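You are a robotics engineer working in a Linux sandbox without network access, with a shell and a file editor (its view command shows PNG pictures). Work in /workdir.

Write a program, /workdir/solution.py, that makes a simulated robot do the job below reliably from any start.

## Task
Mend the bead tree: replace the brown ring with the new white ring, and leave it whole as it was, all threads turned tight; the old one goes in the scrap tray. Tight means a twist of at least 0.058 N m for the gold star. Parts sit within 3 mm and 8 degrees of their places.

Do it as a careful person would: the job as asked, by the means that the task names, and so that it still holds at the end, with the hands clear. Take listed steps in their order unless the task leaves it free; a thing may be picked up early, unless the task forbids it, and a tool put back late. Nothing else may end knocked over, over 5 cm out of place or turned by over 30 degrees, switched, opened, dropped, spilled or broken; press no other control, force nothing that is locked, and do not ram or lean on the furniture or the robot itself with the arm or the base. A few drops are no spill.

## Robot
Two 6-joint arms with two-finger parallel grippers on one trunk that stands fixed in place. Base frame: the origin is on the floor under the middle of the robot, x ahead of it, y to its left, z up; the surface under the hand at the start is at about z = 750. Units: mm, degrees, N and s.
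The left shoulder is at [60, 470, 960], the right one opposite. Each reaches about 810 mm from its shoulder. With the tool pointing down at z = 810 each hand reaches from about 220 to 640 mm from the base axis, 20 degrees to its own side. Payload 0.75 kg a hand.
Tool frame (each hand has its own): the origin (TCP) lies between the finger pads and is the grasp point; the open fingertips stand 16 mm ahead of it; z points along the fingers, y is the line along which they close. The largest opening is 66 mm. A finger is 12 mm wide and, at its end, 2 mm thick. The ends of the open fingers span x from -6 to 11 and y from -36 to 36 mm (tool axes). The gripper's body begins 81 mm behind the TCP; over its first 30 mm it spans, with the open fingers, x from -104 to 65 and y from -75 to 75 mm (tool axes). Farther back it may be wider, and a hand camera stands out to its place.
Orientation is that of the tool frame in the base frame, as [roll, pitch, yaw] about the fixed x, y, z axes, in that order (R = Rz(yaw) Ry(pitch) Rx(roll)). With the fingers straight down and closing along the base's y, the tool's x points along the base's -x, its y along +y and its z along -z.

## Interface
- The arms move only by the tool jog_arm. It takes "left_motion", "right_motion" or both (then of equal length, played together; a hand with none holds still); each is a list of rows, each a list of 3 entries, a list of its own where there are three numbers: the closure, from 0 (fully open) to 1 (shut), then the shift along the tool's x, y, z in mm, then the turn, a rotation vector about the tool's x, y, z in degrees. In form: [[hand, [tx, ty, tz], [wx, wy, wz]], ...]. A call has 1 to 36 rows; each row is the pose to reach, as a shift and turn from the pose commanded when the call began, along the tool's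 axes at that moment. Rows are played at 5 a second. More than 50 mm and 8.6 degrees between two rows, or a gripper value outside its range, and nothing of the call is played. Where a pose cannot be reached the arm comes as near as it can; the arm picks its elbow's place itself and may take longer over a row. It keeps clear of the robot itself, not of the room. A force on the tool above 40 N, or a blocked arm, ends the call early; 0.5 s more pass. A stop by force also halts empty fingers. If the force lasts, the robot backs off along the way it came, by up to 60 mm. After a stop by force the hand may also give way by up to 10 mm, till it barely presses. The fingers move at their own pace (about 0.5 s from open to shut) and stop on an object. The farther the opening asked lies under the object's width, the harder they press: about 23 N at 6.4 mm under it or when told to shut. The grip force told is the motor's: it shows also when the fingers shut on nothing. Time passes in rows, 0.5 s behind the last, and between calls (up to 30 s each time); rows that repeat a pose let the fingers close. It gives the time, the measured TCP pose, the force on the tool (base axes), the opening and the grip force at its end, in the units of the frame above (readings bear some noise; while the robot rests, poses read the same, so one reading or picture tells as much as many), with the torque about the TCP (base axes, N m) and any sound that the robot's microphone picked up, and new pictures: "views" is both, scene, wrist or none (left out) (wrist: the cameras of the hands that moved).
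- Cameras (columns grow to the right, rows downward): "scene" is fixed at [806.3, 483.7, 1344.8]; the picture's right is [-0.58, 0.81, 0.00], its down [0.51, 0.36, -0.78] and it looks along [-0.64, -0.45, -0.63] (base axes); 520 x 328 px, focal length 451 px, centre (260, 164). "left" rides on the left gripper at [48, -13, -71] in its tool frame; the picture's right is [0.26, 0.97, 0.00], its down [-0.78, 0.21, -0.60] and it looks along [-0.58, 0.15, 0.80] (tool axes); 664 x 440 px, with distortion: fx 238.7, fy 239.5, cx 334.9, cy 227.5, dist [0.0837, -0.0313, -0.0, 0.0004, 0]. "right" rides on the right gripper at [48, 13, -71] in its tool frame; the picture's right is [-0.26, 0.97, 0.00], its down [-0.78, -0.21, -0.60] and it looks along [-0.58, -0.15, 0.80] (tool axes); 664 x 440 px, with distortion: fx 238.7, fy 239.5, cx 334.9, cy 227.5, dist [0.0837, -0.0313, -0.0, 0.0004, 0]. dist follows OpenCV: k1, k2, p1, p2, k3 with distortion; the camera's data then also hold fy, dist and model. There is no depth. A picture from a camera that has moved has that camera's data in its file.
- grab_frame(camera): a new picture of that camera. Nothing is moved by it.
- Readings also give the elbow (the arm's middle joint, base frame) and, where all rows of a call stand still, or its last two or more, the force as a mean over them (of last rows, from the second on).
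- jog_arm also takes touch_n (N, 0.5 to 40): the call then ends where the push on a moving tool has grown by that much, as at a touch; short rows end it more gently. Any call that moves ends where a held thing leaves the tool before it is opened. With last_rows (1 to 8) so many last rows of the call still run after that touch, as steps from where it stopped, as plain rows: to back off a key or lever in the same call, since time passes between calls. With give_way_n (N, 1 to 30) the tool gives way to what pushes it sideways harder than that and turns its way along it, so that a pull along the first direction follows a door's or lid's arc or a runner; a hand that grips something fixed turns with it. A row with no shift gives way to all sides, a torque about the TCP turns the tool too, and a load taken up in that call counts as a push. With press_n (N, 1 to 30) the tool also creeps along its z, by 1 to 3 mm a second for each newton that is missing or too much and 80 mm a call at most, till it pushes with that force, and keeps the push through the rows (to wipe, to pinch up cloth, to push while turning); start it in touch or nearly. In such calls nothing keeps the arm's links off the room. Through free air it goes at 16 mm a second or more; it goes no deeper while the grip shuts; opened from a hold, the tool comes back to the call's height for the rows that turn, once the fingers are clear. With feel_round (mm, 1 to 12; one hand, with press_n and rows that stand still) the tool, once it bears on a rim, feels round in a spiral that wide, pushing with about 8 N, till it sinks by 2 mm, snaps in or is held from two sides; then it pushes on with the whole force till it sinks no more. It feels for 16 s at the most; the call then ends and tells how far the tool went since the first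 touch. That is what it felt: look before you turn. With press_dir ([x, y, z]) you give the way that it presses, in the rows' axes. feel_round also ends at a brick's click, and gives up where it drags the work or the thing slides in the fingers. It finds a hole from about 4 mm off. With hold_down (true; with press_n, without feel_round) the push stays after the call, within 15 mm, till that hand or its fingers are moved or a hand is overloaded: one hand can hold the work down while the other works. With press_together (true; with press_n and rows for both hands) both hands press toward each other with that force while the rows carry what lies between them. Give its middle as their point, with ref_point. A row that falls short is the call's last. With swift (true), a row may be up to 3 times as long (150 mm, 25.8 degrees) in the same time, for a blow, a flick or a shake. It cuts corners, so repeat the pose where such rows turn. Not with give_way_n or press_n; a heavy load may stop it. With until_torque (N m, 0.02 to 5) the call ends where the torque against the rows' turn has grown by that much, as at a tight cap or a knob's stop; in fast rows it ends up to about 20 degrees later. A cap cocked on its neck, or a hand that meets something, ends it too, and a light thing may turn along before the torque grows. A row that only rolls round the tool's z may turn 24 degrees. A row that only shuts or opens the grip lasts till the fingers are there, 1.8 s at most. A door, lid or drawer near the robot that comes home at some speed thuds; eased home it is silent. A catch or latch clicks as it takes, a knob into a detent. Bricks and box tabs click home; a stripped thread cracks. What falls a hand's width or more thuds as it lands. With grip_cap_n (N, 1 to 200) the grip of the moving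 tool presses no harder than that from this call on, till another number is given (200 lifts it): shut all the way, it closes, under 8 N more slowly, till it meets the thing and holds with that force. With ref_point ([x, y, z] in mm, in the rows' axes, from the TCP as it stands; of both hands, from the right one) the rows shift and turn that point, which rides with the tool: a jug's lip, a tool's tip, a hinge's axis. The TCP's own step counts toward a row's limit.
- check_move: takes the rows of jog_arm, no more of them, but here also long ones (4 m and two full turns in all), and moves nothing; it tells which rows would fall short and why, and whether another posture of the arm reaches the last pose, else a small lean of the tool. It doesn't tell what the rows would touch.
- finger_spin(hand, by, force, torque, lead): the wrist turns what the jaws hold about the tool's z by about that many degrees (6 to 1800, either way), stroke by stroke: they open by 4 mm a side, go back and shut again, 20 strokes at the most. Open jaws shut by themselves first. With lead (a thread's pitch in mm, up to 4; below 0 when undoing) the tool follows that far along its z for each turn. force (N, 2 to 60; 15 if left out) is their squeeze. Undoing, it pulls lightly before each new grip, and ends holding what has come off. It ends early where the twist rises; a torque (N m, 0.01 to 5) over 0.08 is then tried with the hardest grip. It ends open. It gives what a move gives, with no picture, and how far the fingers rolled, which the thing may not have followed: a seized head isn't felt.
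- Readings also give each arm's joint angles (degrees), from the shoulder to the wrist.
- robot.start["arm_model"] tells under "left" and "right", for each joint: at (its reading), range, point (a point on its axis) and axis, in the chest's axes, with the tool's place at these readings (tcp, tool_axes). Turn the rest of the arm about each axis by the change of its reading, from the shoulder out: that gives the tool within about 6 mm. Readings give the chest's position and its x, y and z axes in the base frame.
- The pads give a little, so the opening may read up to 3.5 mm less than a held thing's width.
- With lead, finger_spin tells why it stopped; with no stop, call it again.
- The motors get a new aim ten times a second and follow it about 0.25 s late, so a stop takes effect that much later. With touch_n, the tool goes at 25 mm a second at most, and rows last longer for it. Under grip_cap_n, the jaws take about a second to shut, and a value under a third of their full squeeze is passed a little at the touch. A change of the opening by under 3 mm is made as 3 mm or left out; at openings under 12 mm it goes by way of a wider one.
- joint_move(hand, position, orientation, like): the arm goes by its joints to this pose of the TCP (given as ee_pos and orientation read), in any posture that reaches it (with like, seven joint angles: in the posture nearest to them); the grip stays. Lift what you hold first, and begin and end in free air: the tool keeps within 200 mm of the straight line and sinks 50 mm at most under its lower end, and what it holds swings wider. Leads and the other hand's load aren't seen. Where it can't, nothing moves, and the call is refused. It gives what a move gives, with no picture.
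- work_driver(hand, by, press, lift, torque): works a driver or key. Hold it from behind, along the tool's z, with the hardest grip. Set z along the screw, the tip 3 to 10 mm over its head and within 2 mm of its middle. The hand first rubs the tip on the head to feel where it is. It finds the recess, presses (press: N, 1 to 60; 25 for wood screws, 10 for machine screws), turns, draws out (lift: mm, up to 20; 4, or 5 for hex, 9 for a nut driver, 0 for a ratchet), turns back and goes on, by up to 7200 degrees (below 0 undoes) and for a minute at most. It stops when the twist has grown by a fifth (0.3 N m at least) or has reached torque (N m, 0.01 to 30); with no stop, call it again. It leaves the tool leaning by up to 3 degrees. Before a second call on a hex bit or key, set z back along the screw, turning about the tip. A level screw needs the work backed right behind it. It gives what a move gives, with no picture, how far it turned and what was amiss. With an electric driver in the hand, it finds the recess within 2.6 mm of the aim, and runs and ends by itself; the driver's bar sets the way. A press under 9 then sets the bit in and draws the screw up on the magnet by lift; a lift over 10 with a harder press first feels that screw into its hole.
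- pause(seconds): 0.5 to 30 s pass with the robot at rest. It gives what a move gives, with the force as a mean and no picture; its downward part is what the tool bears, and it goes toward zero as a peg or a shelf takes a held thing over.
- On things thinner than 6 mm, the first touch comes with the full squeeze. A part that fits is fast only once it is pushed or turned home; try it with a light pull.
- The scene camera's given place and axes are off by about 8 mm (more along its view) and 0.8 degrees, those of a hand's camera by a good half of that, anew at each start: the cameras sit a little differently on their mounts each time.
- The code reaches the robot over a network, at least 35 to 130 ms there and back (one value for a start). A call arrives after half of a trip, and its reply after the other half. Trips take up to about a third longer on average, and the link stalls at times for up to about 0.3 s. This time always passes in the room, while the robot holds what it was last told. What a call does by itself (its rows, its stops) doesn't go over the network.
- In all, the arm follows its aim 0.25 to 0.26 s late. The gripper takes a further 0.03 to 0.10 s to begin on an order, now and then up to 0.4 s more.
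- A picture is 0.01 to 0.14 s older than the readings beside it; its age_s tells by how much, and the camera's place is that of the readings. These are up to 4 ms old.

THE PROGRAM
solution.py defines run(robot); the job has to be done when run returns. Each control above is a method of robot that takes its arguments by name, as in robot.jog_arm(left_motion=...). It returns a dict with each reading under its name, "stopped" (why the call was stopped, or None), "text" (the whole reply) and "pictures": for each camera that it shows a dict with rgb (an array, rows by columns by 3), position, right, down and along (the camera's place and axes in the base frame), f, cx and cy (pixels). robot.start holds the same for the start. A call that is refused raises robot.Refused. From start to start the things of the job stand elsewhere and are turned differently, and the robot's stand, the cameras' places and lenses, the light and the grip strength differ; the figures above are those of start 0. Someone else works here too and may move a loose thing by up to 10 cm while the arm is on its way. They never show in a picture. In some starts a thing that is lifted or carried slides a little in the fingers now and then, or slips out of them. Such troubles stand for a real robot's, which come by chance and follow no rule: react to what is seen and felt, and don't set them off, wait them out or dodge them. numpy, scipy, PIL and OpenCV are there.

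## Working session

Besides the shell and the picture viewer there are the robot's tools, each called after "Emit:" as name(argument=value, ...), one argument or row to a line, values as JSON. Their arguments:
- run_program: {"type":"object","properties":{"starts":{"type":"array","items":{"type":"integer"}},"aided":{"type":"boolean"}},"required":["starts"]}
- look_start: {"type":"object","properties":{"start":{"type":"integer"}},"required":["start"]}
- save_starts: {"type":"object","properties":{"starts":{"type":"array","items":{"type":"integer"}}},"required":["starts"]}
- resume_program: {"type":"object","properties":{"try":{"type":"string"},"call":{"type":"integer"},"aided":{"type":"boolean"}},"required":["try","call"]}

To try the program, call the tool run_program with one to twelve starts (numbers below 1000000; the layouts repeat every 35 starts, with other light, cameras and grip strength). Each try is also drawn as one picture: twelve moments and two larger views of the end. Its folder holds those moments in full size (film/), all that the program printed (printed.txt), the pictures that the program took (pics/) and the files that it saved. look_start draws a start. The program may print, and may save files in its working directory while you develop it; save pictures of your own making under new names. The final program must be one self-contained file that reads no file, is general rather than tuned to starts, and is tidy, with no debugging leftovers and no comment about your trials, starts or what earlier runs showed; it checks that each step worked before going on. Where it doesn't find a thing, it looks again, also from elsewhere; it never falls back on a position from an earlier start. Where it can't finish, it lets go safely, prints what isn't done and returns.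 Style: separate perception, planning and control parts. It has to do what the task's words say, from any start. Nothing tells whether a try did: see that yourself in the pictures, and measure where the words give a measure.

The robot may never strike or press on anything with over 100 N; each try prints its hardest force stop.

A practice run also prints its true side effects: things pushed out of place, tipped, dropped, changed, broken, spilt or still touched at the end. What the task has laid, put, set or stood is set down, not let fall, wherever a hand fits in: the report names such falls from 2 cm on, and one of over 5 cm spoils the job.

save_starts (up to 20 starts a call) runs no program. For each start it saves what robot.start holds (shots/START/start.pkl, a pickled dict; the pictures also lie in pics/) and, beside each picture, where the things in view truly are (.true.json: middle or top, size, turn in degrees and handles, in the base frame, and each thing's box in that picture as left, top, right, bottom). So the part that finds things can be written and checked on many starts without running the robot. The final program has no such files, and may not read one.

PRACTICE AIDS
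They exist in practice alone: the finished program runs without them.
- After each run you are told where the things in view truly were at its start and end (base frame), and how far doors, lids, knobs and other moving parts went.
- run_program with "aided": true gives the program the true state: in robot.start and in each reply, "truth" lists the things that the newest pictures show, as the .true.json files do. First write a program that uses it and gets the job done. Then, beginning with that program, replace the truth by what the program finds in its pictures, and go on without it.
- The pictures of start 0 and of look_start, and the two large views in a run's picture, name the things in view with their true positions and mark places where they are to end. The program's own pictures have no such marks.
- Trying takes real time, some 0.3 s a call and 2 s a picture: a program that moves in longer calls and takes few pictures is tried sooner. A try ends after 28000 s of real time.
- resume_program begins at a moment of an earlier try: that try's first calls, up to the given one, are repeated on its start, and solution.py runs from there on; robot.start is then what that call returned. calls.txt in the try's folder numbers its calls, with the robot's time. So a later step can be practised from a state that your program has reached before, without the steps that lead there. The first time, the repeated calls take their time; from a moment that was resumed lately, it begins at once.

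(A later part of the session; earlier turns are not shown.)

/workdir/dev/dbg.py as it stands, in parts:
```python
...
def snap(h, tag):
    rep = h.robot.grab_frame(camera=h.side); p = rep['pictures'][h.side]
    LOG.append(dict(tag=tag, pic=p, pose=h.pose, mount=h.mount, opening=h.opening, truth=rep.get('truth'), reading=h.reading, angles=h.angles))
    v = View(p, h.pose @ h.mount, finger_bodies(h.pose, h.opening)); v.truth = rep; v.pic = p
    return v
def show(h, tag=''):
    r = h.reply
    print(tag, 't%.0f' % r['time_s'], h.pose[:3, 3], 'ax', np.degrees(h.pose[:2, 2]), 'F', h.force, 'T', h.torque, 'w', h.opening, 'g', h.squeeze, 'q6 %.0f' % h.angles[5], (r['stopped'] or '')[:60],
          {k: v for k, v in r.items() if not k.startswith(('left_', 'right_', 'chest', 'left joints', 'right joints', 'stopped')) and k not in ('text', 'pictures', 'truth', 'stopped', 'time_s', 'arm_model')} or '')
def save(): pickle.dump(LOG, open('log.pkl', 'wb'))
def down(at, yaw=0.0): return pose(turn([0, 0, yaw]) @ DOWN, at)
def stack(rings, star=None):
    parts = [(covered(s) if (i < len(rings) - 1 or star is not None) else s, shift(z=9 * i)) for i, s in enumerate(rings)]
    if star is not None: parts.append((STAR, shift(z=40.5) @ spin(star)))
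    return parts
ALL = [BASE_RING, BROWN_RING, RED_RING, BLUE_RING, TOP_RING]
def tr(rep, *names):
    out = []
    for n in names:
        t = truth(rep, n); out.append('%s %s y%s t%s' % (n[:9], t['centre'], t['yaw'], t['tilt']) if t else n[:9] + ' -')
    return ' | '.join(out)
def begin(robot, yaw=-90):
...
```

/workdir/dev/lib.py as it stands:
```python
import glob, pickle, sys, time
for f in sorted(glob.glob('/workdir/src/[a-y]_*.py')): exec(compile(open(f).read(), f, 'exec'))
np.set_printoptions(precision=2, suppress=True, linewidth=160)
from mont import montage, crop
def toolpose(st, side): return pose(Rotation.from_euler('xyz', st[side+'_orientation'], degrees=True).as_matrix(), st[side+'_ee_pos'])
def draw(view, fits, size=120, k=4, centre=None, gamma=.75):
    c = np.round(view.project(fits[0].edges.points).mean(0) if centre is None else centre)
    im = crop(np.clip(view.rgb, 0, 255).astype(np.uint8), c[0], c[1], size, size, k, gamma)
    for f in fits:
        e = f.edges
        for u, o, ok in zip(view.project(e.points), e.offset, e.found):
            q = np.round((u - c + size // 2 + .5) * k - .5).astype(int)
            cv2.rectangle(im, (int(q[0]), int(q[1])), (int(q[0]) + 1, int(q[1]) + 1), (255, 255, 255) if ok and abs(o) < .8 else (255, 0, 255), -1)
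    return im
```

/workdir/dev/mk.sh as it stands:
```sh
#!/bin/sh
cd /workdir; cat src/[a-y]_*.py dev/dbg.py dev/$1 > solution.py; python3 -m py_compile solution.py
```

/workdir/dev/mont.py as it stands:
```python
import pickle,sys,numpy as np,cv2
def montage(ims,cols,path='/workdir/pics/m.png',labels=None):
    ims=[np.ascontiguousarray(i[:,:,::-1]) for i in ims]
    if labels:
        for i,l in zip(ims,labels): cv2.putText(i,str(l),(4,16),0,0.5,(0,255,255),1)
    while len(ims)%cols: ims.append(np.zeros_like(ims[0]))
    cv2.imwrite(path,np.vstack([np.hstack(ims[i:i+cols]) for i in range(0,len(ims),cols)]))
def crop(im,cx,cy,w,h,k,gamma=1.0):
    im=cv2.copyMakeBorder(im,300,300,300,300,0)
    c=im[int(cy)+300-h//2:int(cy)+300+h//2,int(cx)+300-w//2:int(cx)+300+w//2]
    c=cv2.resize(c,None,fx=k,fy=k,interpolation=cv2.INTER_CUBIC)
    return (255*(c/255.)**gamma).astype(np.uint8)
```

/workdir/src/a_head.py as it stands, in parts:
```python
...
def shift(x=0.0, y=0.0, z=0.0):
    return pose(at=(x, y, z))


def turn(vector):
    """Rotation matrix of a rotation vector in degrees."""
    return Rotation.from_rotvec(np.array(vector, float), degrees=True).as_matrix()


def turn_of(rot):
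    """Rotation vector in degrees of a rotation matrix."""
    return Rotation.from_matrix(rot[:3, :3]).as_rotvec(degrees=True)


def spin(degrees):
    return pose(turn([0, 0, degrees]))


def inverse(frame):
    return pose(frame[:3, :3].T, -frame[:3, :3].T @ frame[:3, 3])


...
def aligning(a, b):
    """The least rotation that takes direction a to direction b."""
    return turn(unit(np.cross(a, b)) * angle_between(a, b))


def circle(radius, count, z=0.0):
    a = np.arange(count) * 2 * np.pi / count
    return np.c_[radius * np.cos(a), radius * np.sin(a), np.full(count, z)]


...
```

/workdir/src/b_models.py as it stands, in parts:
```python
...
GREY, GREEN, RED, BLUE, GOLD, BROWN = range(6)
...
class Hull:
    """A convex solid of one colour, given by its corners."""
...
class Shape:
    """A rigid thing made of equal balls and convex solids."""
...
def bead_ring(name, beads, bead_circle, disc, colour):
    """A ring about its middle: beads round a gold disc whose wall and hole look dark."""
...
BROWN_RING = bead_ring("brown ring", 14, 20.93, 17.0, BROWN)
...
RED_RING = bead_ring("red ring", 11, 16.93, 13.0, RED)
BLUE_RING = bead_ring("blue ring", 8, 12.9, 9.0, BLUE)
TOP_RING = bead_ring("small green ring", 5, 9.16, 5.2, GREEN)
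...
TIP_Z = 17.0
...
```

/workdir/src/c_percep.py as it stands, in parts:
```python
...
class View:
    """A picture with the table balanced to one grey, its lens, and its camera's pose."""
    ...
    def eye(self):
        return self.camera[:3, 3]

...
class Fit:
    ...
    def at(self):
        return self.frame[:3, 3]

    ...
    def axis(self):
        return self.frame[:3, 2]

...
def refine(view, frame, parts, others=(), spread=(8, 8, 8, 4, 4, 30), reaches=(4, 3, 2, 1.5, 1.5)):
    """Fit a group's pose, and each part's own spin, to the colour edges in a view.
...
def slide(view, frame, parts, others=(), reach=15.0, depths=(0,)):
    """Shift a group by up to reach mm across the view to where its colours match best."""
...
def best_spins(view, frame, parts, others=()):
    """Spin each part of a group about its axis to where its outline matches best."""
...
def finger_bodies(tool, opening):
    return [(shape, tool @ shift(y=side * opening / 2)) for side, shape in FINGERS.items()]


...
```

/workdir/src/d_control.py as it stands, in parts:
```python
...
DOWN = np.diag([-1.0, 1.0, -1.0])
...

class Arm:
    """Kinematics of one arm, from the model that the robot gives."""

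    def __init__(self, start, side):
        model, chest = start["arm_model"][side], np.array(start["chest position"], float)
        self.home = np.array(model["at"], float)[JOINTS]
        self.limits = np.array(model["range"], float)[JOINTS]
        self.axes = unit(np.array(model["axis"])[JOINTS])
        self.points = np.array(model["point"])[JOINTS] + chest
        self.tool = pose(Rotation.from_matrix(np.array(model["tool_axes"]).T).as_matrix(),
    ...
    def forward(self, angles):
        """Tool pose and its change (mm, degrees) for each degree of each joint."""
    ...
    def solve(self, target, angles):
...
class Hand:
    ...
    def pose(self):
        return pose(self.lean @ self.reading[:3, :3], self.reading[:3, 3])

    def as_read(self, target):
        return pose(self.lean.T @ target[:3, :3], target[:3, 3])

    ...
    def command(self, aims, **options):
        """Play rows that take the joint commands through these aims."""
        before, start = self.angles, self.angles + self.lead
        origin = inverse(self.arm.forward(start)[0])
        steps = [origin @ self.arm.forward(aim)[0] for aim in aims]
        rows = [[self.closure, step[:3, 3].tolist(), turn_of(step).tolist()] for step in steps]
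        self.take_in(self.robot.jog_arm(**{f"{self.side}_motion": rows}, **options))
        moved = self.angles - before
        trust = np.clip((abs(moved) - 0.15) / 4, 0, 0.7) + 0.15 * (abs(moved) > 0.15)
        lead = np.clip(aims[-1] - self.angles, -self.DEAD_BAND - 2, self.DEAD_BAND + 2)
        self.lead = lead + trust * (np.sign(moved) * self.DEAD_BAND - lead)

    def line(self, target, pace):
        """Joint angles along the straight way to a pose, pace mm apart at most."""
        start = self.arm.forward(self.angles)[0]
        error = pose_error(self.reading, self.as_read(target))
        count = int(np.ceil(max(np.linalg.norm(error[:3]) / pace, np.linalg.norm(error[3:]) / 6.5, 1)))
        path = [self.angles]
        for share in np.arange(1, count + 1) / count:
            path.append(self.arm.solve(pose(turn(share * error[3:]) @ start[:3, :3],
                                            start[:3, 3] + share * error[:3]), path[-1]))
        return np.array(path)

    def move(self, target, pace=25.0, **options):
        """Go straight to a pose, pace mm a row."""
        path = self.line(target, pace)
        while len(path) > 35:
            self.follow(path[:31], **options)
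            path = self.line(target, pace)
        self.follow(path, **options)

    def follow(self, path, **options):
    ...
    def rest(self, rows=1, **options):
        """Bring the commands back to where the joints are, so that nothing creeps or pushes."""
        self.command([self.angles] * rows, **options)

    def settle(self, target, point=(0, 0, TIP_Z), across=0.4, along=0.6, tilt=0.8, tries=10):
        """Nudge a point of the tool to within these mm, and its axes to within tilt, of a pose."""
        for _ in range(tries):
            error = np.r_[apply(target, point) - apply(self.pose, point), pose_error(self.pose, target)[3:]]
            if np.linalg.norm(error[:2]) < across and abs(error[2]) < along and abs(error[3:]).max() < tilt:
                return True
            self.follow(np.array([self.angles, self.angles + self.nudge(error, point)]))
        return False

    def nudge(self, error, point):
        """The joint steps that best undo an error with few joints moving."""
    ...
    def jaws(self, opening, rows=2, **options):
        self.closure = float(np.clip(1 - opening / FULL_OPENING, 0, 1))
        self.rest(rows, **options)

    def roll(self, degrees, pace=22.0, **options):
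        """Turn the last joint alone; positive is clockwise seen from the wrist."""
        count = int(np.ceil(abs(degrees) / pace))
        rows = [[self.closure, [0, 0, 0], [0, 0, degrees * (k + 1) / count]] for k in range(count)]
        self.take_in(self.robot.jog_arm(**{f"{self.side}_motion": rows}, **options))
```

```bash
cd /workdir; python3 - <<'E'
import re
s=open('src/d_control.py').read()
old=s[s.index("    def line(self, target, pace):"):s.index("    def move(self, target")]
new='''    def line(self, target, pace):
        """Joint angles along the straight way to a pose, rolling the way that the wrist can."""
        start, goal = self.arm.forward(self.angles)[0], self.as_read(target)
        way = goal[:3, 3] - self.reading[:3, 3]
        swing = turn_of(aligning(self.reading[:3, 2], goal[:3, 2]))
        shortest = turn_of(self.reading[:3, :3].T @ turn(-swing) @ goal[:3, :3])[2]
        for twist in (shortest, shortest - np.copysign(360, shortest)):
            count = int(np.ceil(max(np.linalg.norm(way) / pace, np.hypot(np.linalg.norm(swing), twist) / 6.5, 1)))
            path = [self.angles]
            for share in np.arange(1, count + 1) / count:
                rot = turn(share * swing) @ start[:3, :3] @ turn([0, 0, share * twist])
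                path.append(self.arm.solve(pose(rot, start[:3, 3] + share * way), path[-1]))
            if abs(path[-1][5]) < self.arm.limits[5, 1] - 1:
                return np.array(path)
        raise Trouble("the wrist cannot turn that far")

'''
s=s.replace(old,new)
s=s.replace('''        self.lead = lead + trust * (np.sign(moved) * self.DEAD_BAND - lead)
''','''        self.lead = lead + trust * (np.sign(moved) * self.DEAD_BAND - lead)
        if self.reply["stopped"]:
            self.lead = np.zeros(6)
''')
s=s.replace('''            self.follow(np.array([self.angles, self.angles + self.nudge(error, point)]))
''','''            if np.linalg.norm(error[:3]) > 6 or np.linalg.norm(error[3:]) > 3:
                self.move(target, 8.0)
            else:
                self.follow(np.array([self.angles, self.angles + self.nudge(error, point)]))
''')
s=s.replace('''class Arm:
''','''class Trouble(Exception):
    """A step of the job cannot be done."""


class Arm:
''')
open('src/d_control.py','w').write(s)
E
cat > dev/e8.py <<'E'
def run(robot):
    try: go(robot)
    finally: save()
def retrack(h, r, parts=None, tag='t', others=()):
    v = snap(h, tag); parts = parts or r.parts
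    return refine(v, r.frame, parts, others)
GX = 2.5
def go(robot):
    h, r = begin(robot, -90); tree = r.frame
    goal = down(tree[:3, 3] + [0, 0, 40.5 + 15 + TIP_Z], -90)
    h.move(shift(z=25) @ goal); h.move(goal, 6); h.settle(goal)
    for k in range(14):
        h.jaws(0, 3); h.roll(-180)
        print(k, tr(h.reply, 'gold star', 'black marble plinth'))
        if k == 13: break
        h.jaws(45); h.roll(180)
        goal = shift(z=.37) @ goal
        if k % 3 == 2:
            r = retrack(h, r, r.parts[:5], 'stroke%d' % k); goal[:2, 3] = r.at[:2]
        h.settle(goal, across=.6, along=1)
    snap(h, 'free'); h.move(shift(z=14) @ h.pose, 3); snap(h, 'lifted'); print(tr(h.reply, 'gold star', 'black marble plinth'))
    spot = tree[:3, 3] + [-40, 120, 0]; table = tree[2, 3] - 38.5
    h.move(down([*spot[:2], 880], 90)); snap(h, 'star over table')
    h.move(down([*spot[:2], table + 15 + TIP_Z + 8], 90), 12); snap(h, 'star low')
    for i in range(6):
        h.move(shift(z=-2) @ h.pose); print('%.1f' % (h.pose[2, 3] - table), h.force, tr(h.reply, 'gold star'))
    h.jaws(40); print(tr(h.reply, 'gold star')); snap(h, 'star stood'); h.move(shift(z=30) @ h.pose, 6); snap(h, 'star stood 2')
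    h.roll(60); snap(h, 'star stood 3'); h.roll(30); snap(h, 'star stood 4')
    rings = list(ALL)
    for n, name in enumerate(['small green bead ring', 'blue bead ring', 'red bead ring', 'brown ring']):
        ring = rings[-1]
        h.move(down([*h.pose[:2, 3], 890])); h.jaws(min(66, ring.width + 14)); h.move(down([*(r.at[:2] + [GX, 0]), 890]))
        h.move(down(r.at + [GX, 0, 48 + TIP_Z + 5])); h.rest()
        v = snap(h, 'over ' + name); parts = stack(rings); r = refine(v, r.frame, best_spins(v, r.frame, parts)); print(name, r.at, np.degrees(r.axis[:2]), r.match)
        goal = down(r.at + [GX, 0, 9 * (len(rings) - 1) - 2.5 + TIP_Z])
        h.move(goal, 6); print(h.settle(goal)); h.rest(); show(h); snap(h, 'at ' + name)
        h.jaws(0, 3); show(h, 'shut'); print(tr(h.reply, name, 'black marble plinth')); snap(h, 'grip ' + name)
        h.move(down(r.at + [GX, 0, 48 + TIP_Z + 12]), 3); show(h, 'lifted'); print(tr(h.reply, name, 'black marble plinth')); snap(h, 'lift ' + name)
        rings.pop(); spot = tree[:3, 3] + [[-100, 70, 0], [-100, 0, 0], [-110, -65, 0], [40, 130, 0]][n]
        h.move(down([*spot[:2], 880])); snap(h, 'carry ' + name); h.move(down([*spot[:2], table + 2 + TIP_Z + 4]), 10)
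        for i in range(4):
            h.move(shift(z=-2) @ h.pose); print('%.1f' % (h.pose[2, 3] - table), h.force, tr(h.reply, name))
        h.jaws(min(66, ring.width + 14)); h.move(shift(z=20) @ h.pose, 6); snap(h, 'laid ' + name)
    h.move(down([*h.pose[:2, 3], 890])); h.move(down([*r.at[:2], 890])); h.move(down([*r.at[:2], 860])); snap(h, 'rod')
    h.move(down([*(r.at[:2] - [35, 0]), 830])); snap(h, 'rod side')
E
dev/mk.sh e8.py
```

```text
(no output)
```

Emit:
run_program(
  starts=[1],
  aided=true,
)

```text
start 1: the program ran to its end; ended at 295 s after 270 calls; force stops 0; side effects: none; picture: runs/011_start1/film.png
truly, at the start (base frame, mm): large green bead ring middle [390.0, 70.0, 788.0], turned -90.0 degrees; white ring middle [250.0, 236.0, 754.0], turned 118.0 degrees; red bead ring middle [390.0, 70.0, 806.0], turned -90.0 degrees; blue bead ring middle [390.0, 70.0, 815.0], turned -90.0 degrees; small green bead ring middle [390.0, 70.0, 824.0], turned -90.0 degrees; gold star middle [390.0, 70.0, 845.0], turned -90.0 degrees; brown ring middle [390.0, 70.0, 797.0], turned -90.0 degrees; scrap tray top [310.0, -80.0, 754.0], turned -90.0 degrees; tare key middle [494.0, 309.0, 768.0], slid to -0.0 (shut 0.0, open 2.0); scrap tray middle [310.0, -80.0, 760.0], turned -90.0 degrees; black marble plinth middle [390.0, 70.0, 793.0], turned -90.0 degrees; steel weighing cup middle [560.0, 225.0, 770.0], turned -90.0 degrees; bead sorting dish middle [520.0, 120.0, 763.0], turned -90.0 degrees; gram scale middle [548.0, 350.0, 761.0], turned -90.0 degrees; bead spoon middle [485.0, -20.0, 757.0], turned -85.0 degrees; big-eye needle middle [634.0, -67.0, 860.0], turned -120.0 degrees
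truly, at the end (base frame, mm): large green bead ring middle [392.0, 66.0, 788.0], turned -91.0 degrees; white ring middle [250.0, 236.0, 754.0], turned 118.0 degrees; red bead ring middle [286.0, -9.0, 754.0], turned -90.0 degrees; blue bead ring middle [289.0, 69.0, 754.0], turned -93.0 degrees; small green bead ring middle [289.0, 140.0, 754.0], turned -91.0 degrees; gold star middle [352.0, 190.0, 766.0], turned -91.0 degrees; brown ring middle [428.0, 196.0, 754.0], turned -90.0 degrees; scrap tray top [314.0, -94.0, 754.0], turned -91.0 degrees; black marble plinth middle [392.0, 66.0, 793.0], turned -91.0 degrees; scrap tray middle [314.0, -94.0, 760.0], turned -91.0 degrees; bead spoon middle [485.0, -20.0, 757.0], turned -85.0 degrees; bead sorting dish middle [520.0, 120.0, 763.0], turned -90.0 degrees; steel weighing cup middle [560.0, 225.0, 770.0], turned -90.0 degrees; tare key middle [494.0, 309.0, 768.0], slid to -0.0 (shut 0.0, open 2.0); big-eye needle middle [634.0, -67.0, 860.0], turned -120.0 degrees; pearl stringing needle middle [642.0, -61.0, 831.0], turned -120.0 degrees
truly, parts that move: tare key slides from 0 (shut) to 2 (open) mm: -0 at the start, -0 to -0 on the way, -0 at the end
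8.5] small gre [289.0, 140.0, 755.0] y-91.0 t0
blue bead ring [395.22  73.54 784.81] [1.51 0.3 ] 0.6223908918406073
True
 t209 [397.9  73.5 826.4] ax [-0.16  0.16] F [ 2.4 -1.8 -1.3] T [0.07 0.08 0.03] w 46.6 g 0.1 q6 50  
shut t211 [398.4  73.5 826.5] ax [-0.06  0.06] F [-2.4  3.   0. ] T [-0.08 -0.17  0.02] w 32.2 g 32.9 q6 50  
blue bead [393.0, 68.0, 816.0] y-92.0 t0 | black mar [393.0, 67.0, 793.0] y-91.0 t0
lifted t214 [398.   73.4 860.3] ax [-0.26  0.36] F [ 2.  -0.3 -5.7] T [-0.12 -0.11 -0.12] w 32.2 g 32.9 q6 50  
blue bead [393.0, 68.0, 849.0] y-92.0 t0 | black mar [393.0, 68.0, 793.0] y-91.0 t0
21.7 [-4.7  6.3  3.2] blue bead [288.0, 71.0, 756.0] y-93.0 t0
20.6 [-5.2  9.   5.1] blue bead [288.0, 70.0, 755.0] y-93.0 t0
20.5 [-3.   5.1  7.9] blue bead [289.0, 70.0, 755.0] y-93.0 t0
20.5 [-5.9 10.   8. ] blue bead [289.0, 69.0, 755.0] y-93.0 t0
red bead ring [394.55  73.62 784.18] [0.16 0.24] 0.5965665236051502
False
 t242 [397.7  72.2 817.2] ax [ 0.24 -0.34] F [ 5.7 -7.3 -1.8] T [0.17 0.01 0.05] w 55.1 g 0.1 q6 50  
shut t243 [397.7  72.5 817.3] ax [ 0.25 -0.24] F [-3.7  4.9 -0.4] T [-0.12 -0.2   0.02] w 40.3 g 33.3 q6 50  
red bead  [393.0, 67.0, 807.0] y-90.0 t0 | black mar [393.0, 66.0, 793.0] y-91.0 t0
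lifted t246 [396.1  73.9 859.7] ax [-0.25  0.16] F [ 0.3 -1.3 -6.3] T [-0.1  -0.1  -0.08] w 40.3 g 32.8 q6 50  
red bead  [391.0, 69.0, 849.0] y-90.0 t0 | black mar [392.0, 67.0, 793.0] y-91.0 t0
37.8 [-5.9 10.1 12.1] red bead  [285.0, -8.0, 773.0] y-90.0 t2
37.8 [-3.7  5.4 14.1] red bead  [285.0, -8.0, 773.0] y-90.0 t2
37.9 [-5.7 10.1 14.2] red bead  [286.0, -9.0, 773.0] y-90.0 t2
37.7 [-2.6  4.6 12.6] red bead  [286.0, -9.0, 773.0] y-90.0 t3
brown ring [394.51  72.55 785.47] [-2.02 -1.14] 0.6997167138810199
True
 t273 [397.2  72.1 808.9] ax [0.14 0.26] F [-0.5  0.4 -1.2] T [ 0.01 -0.08  0.02] w 63.3 g 0.1 q6 50  
shut t274 [397.2  71.9 808.9] ax [0.25 0.06] F [ 8.4 -9.6  0. ] T [ 0.13  0.19 -0.04] w 48.1 g 32.8 q6 50  
brown rin [392.0, 66.0, 798.0] y-91.0 t0 | black mar [392.0, 67.0, 793.0] y-91.0 t0
lifted t278 [396.2  72.6 861.4] ax [0.05 0.06] F [ 1.4 -1.  -5.9] T [-0.12 -0.07 -0.03] w 48.1 g 32.3 q6 50  
brown rin [392.0, 67.0, 850.0] y-91.0 t0 | black mar [392.0, 66.0, 793.0] y-91.0 t0
21.8 [-6.5  5.7  5.6] brown rin [427.0, 197.0, 755.0] y-90.0 t0
21.8 [-8.3  7.6  8.7] brown rin [427.0, 197.0, 755.0] y-90.0 t0
21.8 [-7.1  7.1  7.8] brown rin [427.0, 197.0, 755.0] y-90.0 t0
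21.8 [-5.1  4.7  7.6] brown rin [428.0, 196.0, 755.0] y-90.0 t0
```

```bash
cd /workdir; cut -c1-200 runs/011_start1/printed.txt | head -42; cd dev; cat > t2.py <<'E'
from lib import *
L=pickle.load(open('/workdir/runs/011_start1/log.pkl','rb'))
D={e['tag']:e for e in L}
tags=['lifted','star stood','star stood 3','star stood 4','over small green bead ring','grip small green bead ring','lift small green bead ring','lift blue bead ring','lift red bead ring','lift brown ring','rod','rod side']
montage([crop(D[t]['pic']['rgb'],335,240,200,170,2,.7) for t in tags],4,labels=tags)
E
python3 t2.py
```

```text
mount [ 47.91 -11.05 -70.31] 0.9571428571428572
0 gold star [390.0, 69.0, 846.0] y88.0 t0 | black mar [390.0, 69.0, 793.0] y-90.0 t0
1 gold star [391.0, 69.0, 846.0] y-92.0 t0 | black mar [391.0, 69.0, 793.0] y-90.0 t0
2 gold star [390.0, 69.0, 847.0] y87.0 t1 | black mar [391.0, 69.0, 793.0] y-90.0 t1
3 gold star [392.0, 71.0, 847.0] y-92.0 t0 | black mar [392.0, 71.0, 793.0] y-90.0 t0
4 gold star [392.0, 71.0, 847.0] y88.0 t0 | black mar [392.0, 71.0, 793.0] y-90.0 t0
5 gold star [393.0, 69.0, 847.0] y-92.0 t0 | black mar [393.0, 69.0, 793.0] y-91.0 t0
6 gold star [393.0, 69.0, 848.0] y88.0 t0 | black mar [393.0, 69.0, 793.0] y-91.0 t0
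7 gold star [393.0, 69.0, 848.0] y-92.0 t0 | black mar [393.0, 69.0, 793.0] y-91.0 t0
8 gold star [393.0, 69.0, 848.0] y87.0 t0 | black mar [393.0, 69.0, 793.0] y-91.0 t0
9 gold star [393.0, 68.0, 849.0] y-92.0 t0 | black mar [393.0, 69.0, 793.0] y-91.0 t0
10 gold star [393.0, 68.0, 849.0] y87.0 t0 | black mar [393.0, 68.0, 793.0] y-91.0 t0
11 gold star [393.0, 68.0, 850.0] y-93.0 t0 | black mar [393.0, 68.0, 793.0] y-91.0 t0
12 gold star [393.0, 68.0, 850.0] y88.0 t0 | black mar [393.0, 68.0, 793.0] y-91.0 t0
13 gold star [393.0, 68.0, 850.0] y-92.0 t1 | black mar [393.0, 68.0, 793.0] y-91.0 t0
gold star [393.0, 69.0, 860.0] y-92.0 t1 | black mar [393.0, 68.0, 793.0] y-91.0 t0
37.9 [ 0.3 -0.4  3.3] gold star [351.0, 191.0, 772.0] y-91.0 t1
35.7 [ 1.  -0.5  3.2] gold star [351.0, 191.0, 770.0] y-91.0 t1
33.7 [ 0.9 -0.8  3.4] gold star [351.0, 191.0, 768.0] y-91.0 t1
32.3 [-1.1  2.3  6.4] gold star [352.0, 190.0, 767.0] y-91.0 t1
32.3 [-6.4  7.  10.3] gold star [352.0, 190.0, 767.0] y-91.0 t0
32.3 [-5.4  7.7 10.2] gold star [352.0, 190.0, 767.0] y-91.0 t0
gold star [352.0, 190.0, 766.0] y-91.0 t0
small green bead ring [394.87  73.83 784.35] [1.62 0.35] 0.6436567164179104
True
 t182 [397.4  73.9 835.3] ax [0.34 0.16] F [ 2.4 -1.9 -0.1] T [ 0.08  0.16 -0.11] w 39.6 g 0.1 q6 50  
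shut t183 [396.8  74.3 835.6] ax [0.14 0.36] F [-4.1  5.5  0.1] T [-0.09 -0.13 -0.06] w 24.8 g 33.0 q6 50  
small gre [393.0, 69.0, 825.0] y-91.0 t0 | black mar [393.0, 68.0, 793.0] y-91.0 t0
lifted t186 [396.7  73.9 861.7] ax [0.14 0.26] F [-0.3 -1.4 -5.7] T [-0.07 -0.19  0.05] w 24.8 g 32.4 q6 50  
small gre [393.0, 68.0, 851.0] y-91.0 t0 | black mar [393.0, 68.0, 793.0] y-91.0 t0
20.8 [-4.9  6.9  5.4] small gre [287.0, 142.0, 755.0] y-91.0 t0
20.7 [-4.7  5.7  8.3] small gre [288.0, 142.0, 755.0] y-91.0 t0
20.8 [-5.5  6.9  6.5] small gre [289.0, 141.0, 755.0] y-91.0 t0
20.6 [-6.9  7.9  8.5] small gre [289.0, 140.0, 755.0] y-91.0 t0
blue bead ring [395.22  73.54 784.81] [1.51 0.3 ] 0.6223908918406073
True
 t209 [397.9  73.5 826.4] ax [-0.16  0.16] F [ 2.4 -1.8 -1.3] T [0.07 0.08 0.03] w 46.6 g 0.1 q6 50  
shut t211 [398.4  73.5 826.5] ax [-0.06  0.06] F [-2.4  3.   0. ] T [-0.08 -0.17  0.02] w 32.2 g 32.9 q6 50  
blue bead [393.0, 68.0, 816.0] y-92.0 t0 | black mar [393.0, 67.0, 793.0] y-91.0 t0
lifted t214 [398.   73.4 860.3] ax [-0.26  0.36] F [ 2.  -0.3 -5.7] T [-0.12 -0.11 -0.12] w 32.2 g 32.9 q6 50  
blue bead [393.0, 68.0, 849.0] y-92.0 t0 | black mar [393.0, 68.0, 793.0] y-91.0 t0
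21.7 [-4.7  6.3  3.2] blue bead [288.0, 71.0, 756.0] y-93.0 t0
```

View /workdir/pics/m.png

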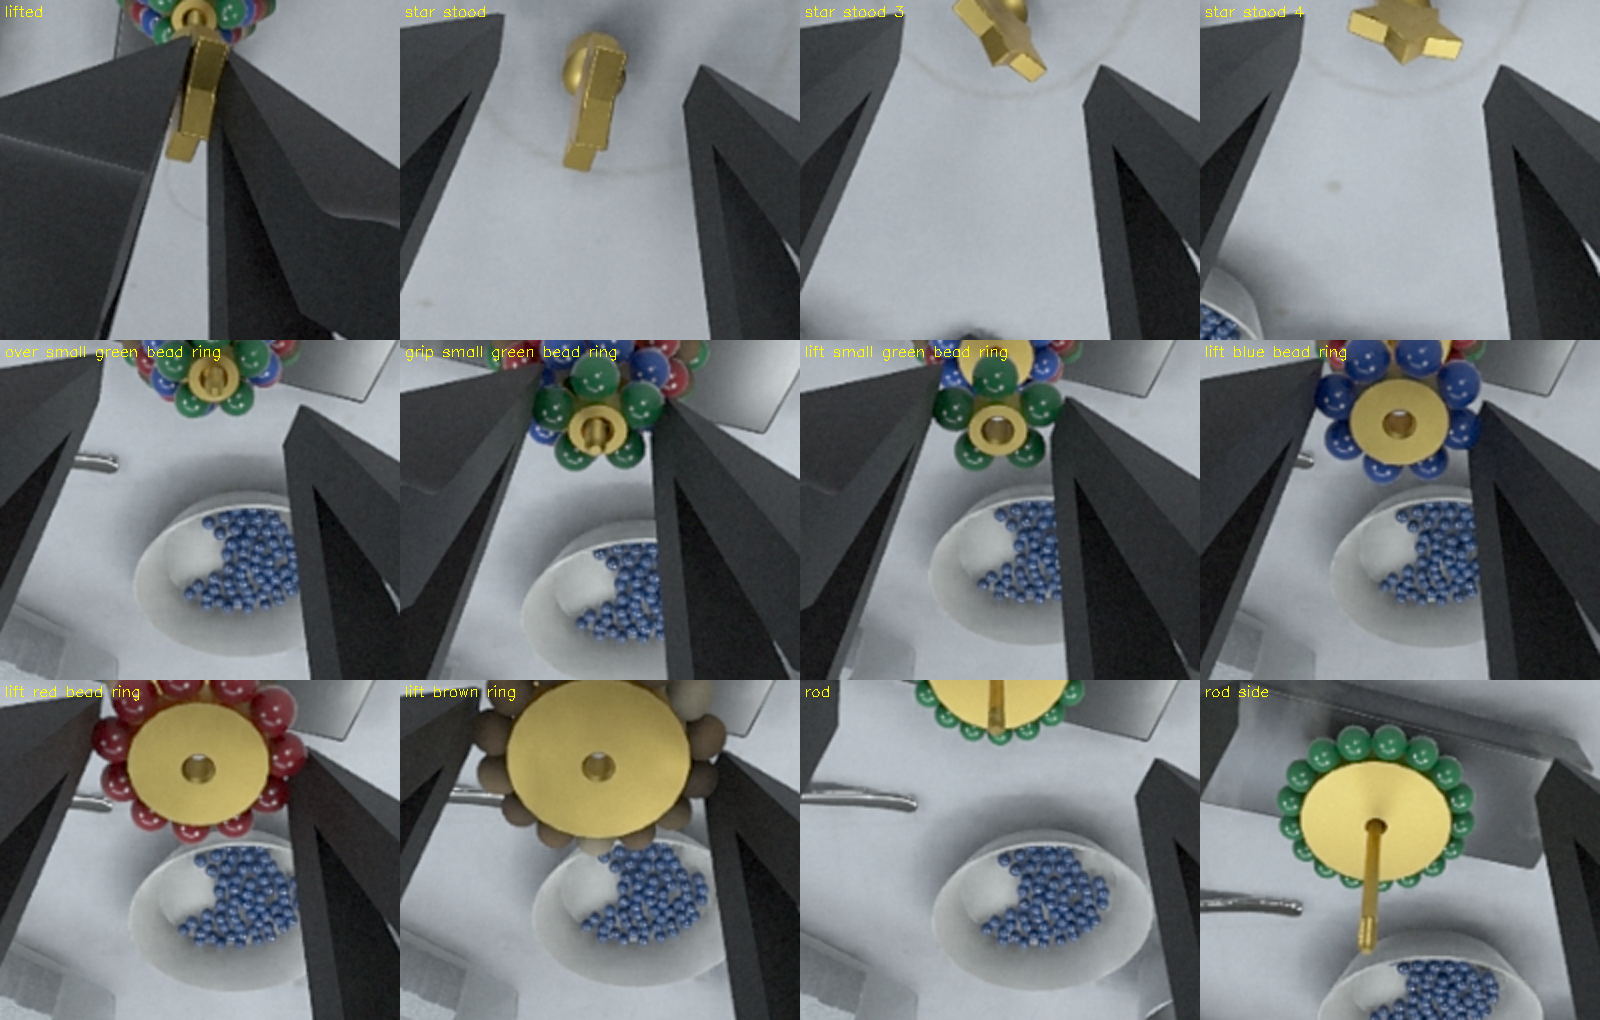

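```bash
cd /workdir/dev; cat > t2.py <<'E'
from lib import *
L=pickle.load(open('/workdir/runs/011_start1/log.pkl','rb'))
D={e['tag']:e for e in L}
c={'star stood':(335,205),'star stood 2':(335,150),'star stood 4':(335,150),'rod':(335,140),'rod side':(320,245),'lifted':(335,190),'over red bead ring':(335,150),'over blue bead ring':(335,150)}
montage([crop(D[t]['pic']['rgb'],*c[t],80,110,5,.7) for t in c],4,labels=list(c))
E
python3 t2.py
```

```text
(no output)
```

View /workdir/pics/m.png

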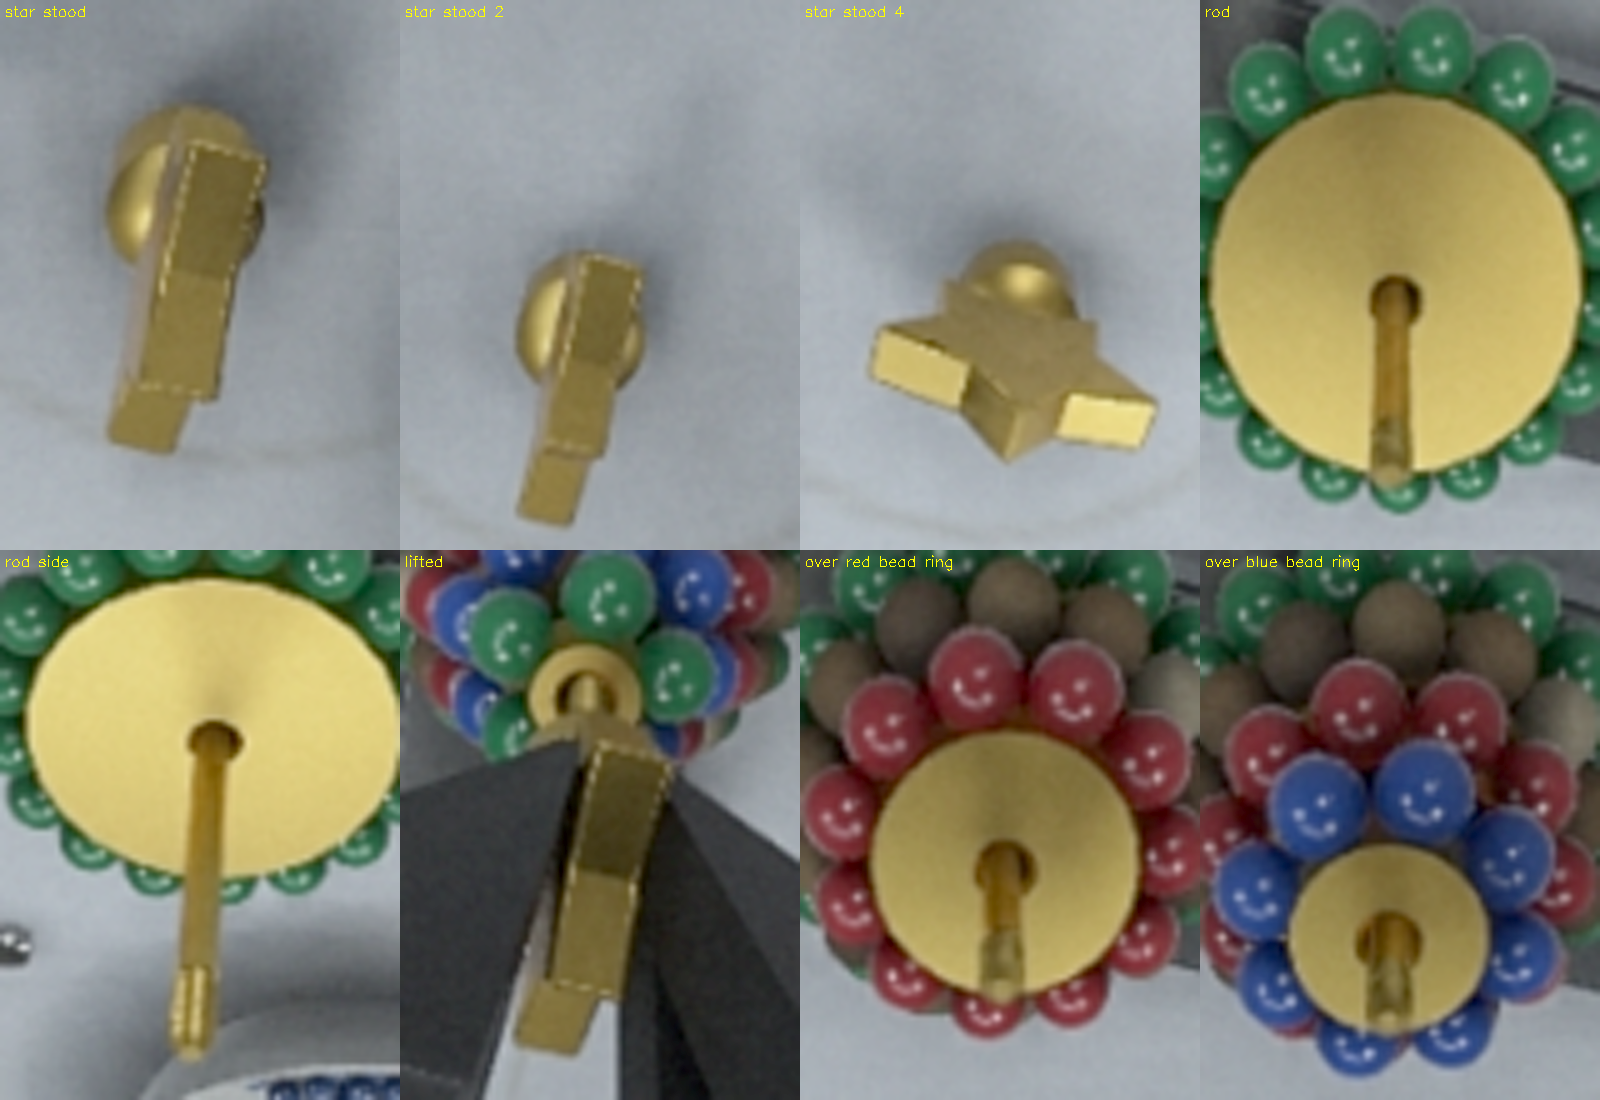

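```bash
cd /workdir/dev; cat > fit_star.py <<'E'
from lib import *
from scipy.optimize import minimize
L=pickle.load(open('/workdir/runs/011_start1/log.pkl','rb'))
D={e['tag']:e for e in L}
def V(t):
    e=D[t]; return View(e['pic'], e['pose']@e['mount'], finger_bodies(e['pose'],e['opening']))
def star(hub,hub_top,dome,middle,outer,inner,half):
    def point(radius, degrees):
        return [radius * np.sin(np.radians(degrees)), middle + radius * np.cos(np.radians(degrees))]
    rings=[circle(hub,24,0.)]+[circle(hub*np.cos(a),24,hub_top+dome*np.sin(a)) for a in np.radians([0,20,40,60])]
    hulls=[Hull(np.vstack(rings),GOLD)]
    for a in range(0, 360, 72):
        kite = [point(-1.0, a), point(inner, a - 36), point(outer, a), point(inner, a + 36)]
        hulls.append(Hull(np.array([[x, y, z] for x, z in kite for y in (-half, half)]), GOLD))
    return Shape("gold star", hulls, width=2 * half, period=180.0)
tags=['star stood','star stood 2','star stood 3','star stood 4']
vs=[V(t) for t in tags]
p0=np.array([7,7,7,18.5,15,7,3.])
S=star(*p0); e=D['star stood']; fr=shift(*(e['pose'][:3,3]-[0,0,32]))@spin(90)
fs=[]
for v in vs:
    f=slide(v,fr,[(S,np.eye(4))],reach=8); r=refine(v,f,[(S,np.eye(4))],spread=(8,8,3,2,2,10)); fs.append(r.frame); print(r.at,r.match,turn_of(r.frame))
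def cost(p,show=False):
    S=star(*p); c=0; out=[]
    for v,f in zip(vs,fs):
        r=refine(v,f,[(S,np.eye(4))],spread=(8,8,.5,1,1,10),reaches=(2,1.5))
        o=np.where(r.edges.found,r.edges.offset,1.5); c+=np.log1p((o/.4)**2).mean(); out.append(r)
    return out if show else c
t=time.time(); res=minimize(cost,p0,method='Powell',bounds=[(6,8),(3,10),(3,8),(17,20),(14,16),(5.5,8.5),(2.6,3.4)],options=dict(maxfev=260,xtol=.03)); print(res.x,res.fun,cost(p0),time.time()-t)
rs=cost(res.x,True)
for r in rs: print(r.at,r.match,turn_of(r.frame))
montage([draw(v,[r],90,4) for v,r in zip(vs,rs)],4)
E
python3 fit_star.py
```

```text
[353.   197.25 743.13] 0.9021739130434783 [-1.35  1.52 90.24]
[352.61 196.98 740.27] 0.8372093023255814 [ 0.81  0.15 89.68]
[354.1  195.23 744.12] 0.8137254901960784 [-1.37  0.79 90.89]
[354.46 194.99 743.34] 0.7777777777777778 [-0.83  0.78 90.2 ]
[ 6.74  8.32  4.91 18.85 15.22  8.25  2.79] 1.7855816966335405 3.016914171653678 7.632502317428589
[353.22 196.89 743.33] 0.9659090909090909 [-1.21  0.82 89.76]
[352.65 196.7  740.69] 0.9438202247191011 [ 0.51  0.36 89.19]
[353.91 195.42 743.42] 0.90625 [-0.69  0.74 90.34]
[354.3  195.13 742.81] 0.9504950495049505 [-0.54  0.87 89.8 ]
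```

View /workdir/pics/m.png

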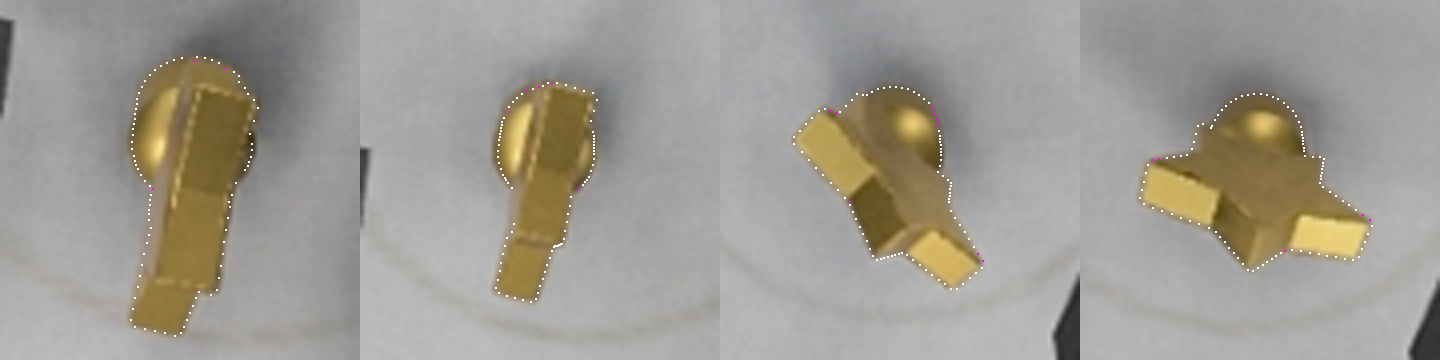

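```bash
cd /workdir/dev; python3 - <<'E'
s=open('fit_star.py').read()
s=s.replace("def cost(p,show=False):","for f in fs: f[2,3]=746.2; f[:3,:3]=turn([0,0,90]); f[:2,3]=[352.5,194.7]\ndef cost(p,show=False):").replace("spread=(8,8,.5,1,1,10),reaches=(2,1.5)","spread=(3,3,.02,.2,.2,10),reaches=(3,2,1.5)").replace("p0=np.array([7,7,7,18.5,15,7,3.])","p0=np.array([6.5,8,4.8,18.2,14.7,8,2.7])").replace("(2.6,3.4)","(2.4,3.4)").replace("maxfev=260","maxfev=900")
open('fit_star.py','w').write(s)
E
python3 fit_star.py
cat > fit_ring.py <<'E'
from lib import *
from scipy.optimize import minimize
L=pickle.load(open('/workdir/runs/011_start1/log.pkl','rb'))
D={e['tag']:e for e in L}
def V(t):
    e=D[t]; return View(e['pic'], e['pose']@e['mount'], finger_bodies(e['pose'],e['opening']))
ims=[]
for name,ring,n,R,d,col in [('small green bead ring',TOP_RING,5,9.16,5.2,GREEN),('blue bead ring',BLUE_RING,8,12.9,9,BLUE),('red bead ring',RED_RING,11,16.93,13,RED),('brown ring',BROWN_RING,14,20.93,17,BROWN)]:
    for tag in ('carry ','laid '):
        v=V(tag+name); P=D[tag+name]['pose']
        f0=P@shift(2.5,0,14.5 if tag=='carry ' else 33)@pose(DOWN)
        parts=[(ring,np.eye(4))]
        f=slide(v,f0,parts,reach=6); parts=best_spins(v,f,parts); r=refine(v,f,parts,spread=(4,4,4,4,4,30))
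        def cost(p,out=False):
            S=bead_ring('x',n,R,p[0],col); q=refine(v,r.frame,[(S,r.parts[0][1])],spread=(4,4,4,4,4,30),reaches=(2,1.5))
            o=np.where(q.edges.found,q.edges.offset,1.5)
            return q if out else np.log1p((o/.4)**2).mean()
        ds=np.arange(-.8,.81,.1); cs=[cost([d+x]) for x in ds]; b=ds[np.argmin(cs)]; q=cost([d+b],True)
        rel=inverse(P)@r.frame; rel2=inverse(P)@q.frame
        print(tag,name,'in hand',rel[:3,3],np.degrees(rel[:2,2]),'%.2f'%r.match,'disc %.2f'%(d+b),rel2[:3,3],np.degrees(rel2[:2,2]),'%.2f'%q.match)
        ims.append(draw(v,[q],130,3))
montage(ims,4)
E
python3 fit_ring.py
```

```text
[353.6  195.11 747.05] 0.9767441860465116 [-0.95  0.77 89.89]
[353.07 194.69 745.93] 0.9222222222222223 [ 0.33  0.57 89.31]
[353.   194.73 746.18] 0.9157894736842105 [-0.12  1.4  90.42]
[352.98 194.86 746.11] 0.9405940594059405 [ 0.05  1.25 89.8 ]
[ 6.47  8.41  6.09 19.07 14.49  8.31  2.67] 1.7088866349452243 2.330634687086951 18.853734970092773
[353.54 195.5  746.2 ] 0.9425287356321839 [-0.02  0.03 89.66]
[353.26 194.25 746.2 ] 0.9425287356321839 [ 0.26  0.19 89.17]
[353.01 194.74 746.2 ] 0.8958333333333334 [-0.04  0.09 90.74]
[352.89 194.93 746.2 ] 0.9405940594059405 [-0.18  0.08 90.07]
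carry  small green bead ring in hand [ 1.06  0.4  15.65] [-0.09  1.64] 0.58 disc 5.70 [ 1.02  0.39 15.72] [-0.81  1.1 ] 0.81
laid  small green bead ring in hand [ 1.11 -0.73 38.22] [0.68 0.14] 0.72 disc 5.90 [ 0.99 -0.71 38.55] [0.29 0.71] 0.97
carry  blue bead ring in hand [ 2.88  0.31 14.83] [0.77 0.16] 0.62 disc 9.50 [ 2.73  0.32 15.23] [-0.35  0.38] 0.85
laid  blue bead ring in hand [ 3.87 -1.07 35.75] [0.99 0.08] 0.69 disc 9.60 [ 3.8  -1.06 36.12] [-0.08  0.65] 0.93
carry  red bead ring in hand [ 1.9   0.32 14.64] [ 0.86 -1.24] 0.49 disc 13.60 [ 1.84  0.35 14.68] [-0.3  -0.28] 0.75
laid  red bead ring in hand [ 4.12 -1.35 44.47] [-1.32 -1.16] 0.58 disc 13.70 [ 4.03 -1.32 44.71] [-1.92 -1.05] 0.87
carry  brown ring in hand [ 3.63 -0.12 12.56] [-0.53  0.88] 0.81 disc 17.60 [ 2.08  0.27 15.3 ] [-0.51  0.87] 0.81
laid  brown ring in hand [ 3.21  2.1  31.72] [-0.51 -0.1 ] 0.99 disc 16.60 [ 4.26  1.79 29.43] [-0.57 -0.14] 0.98
```

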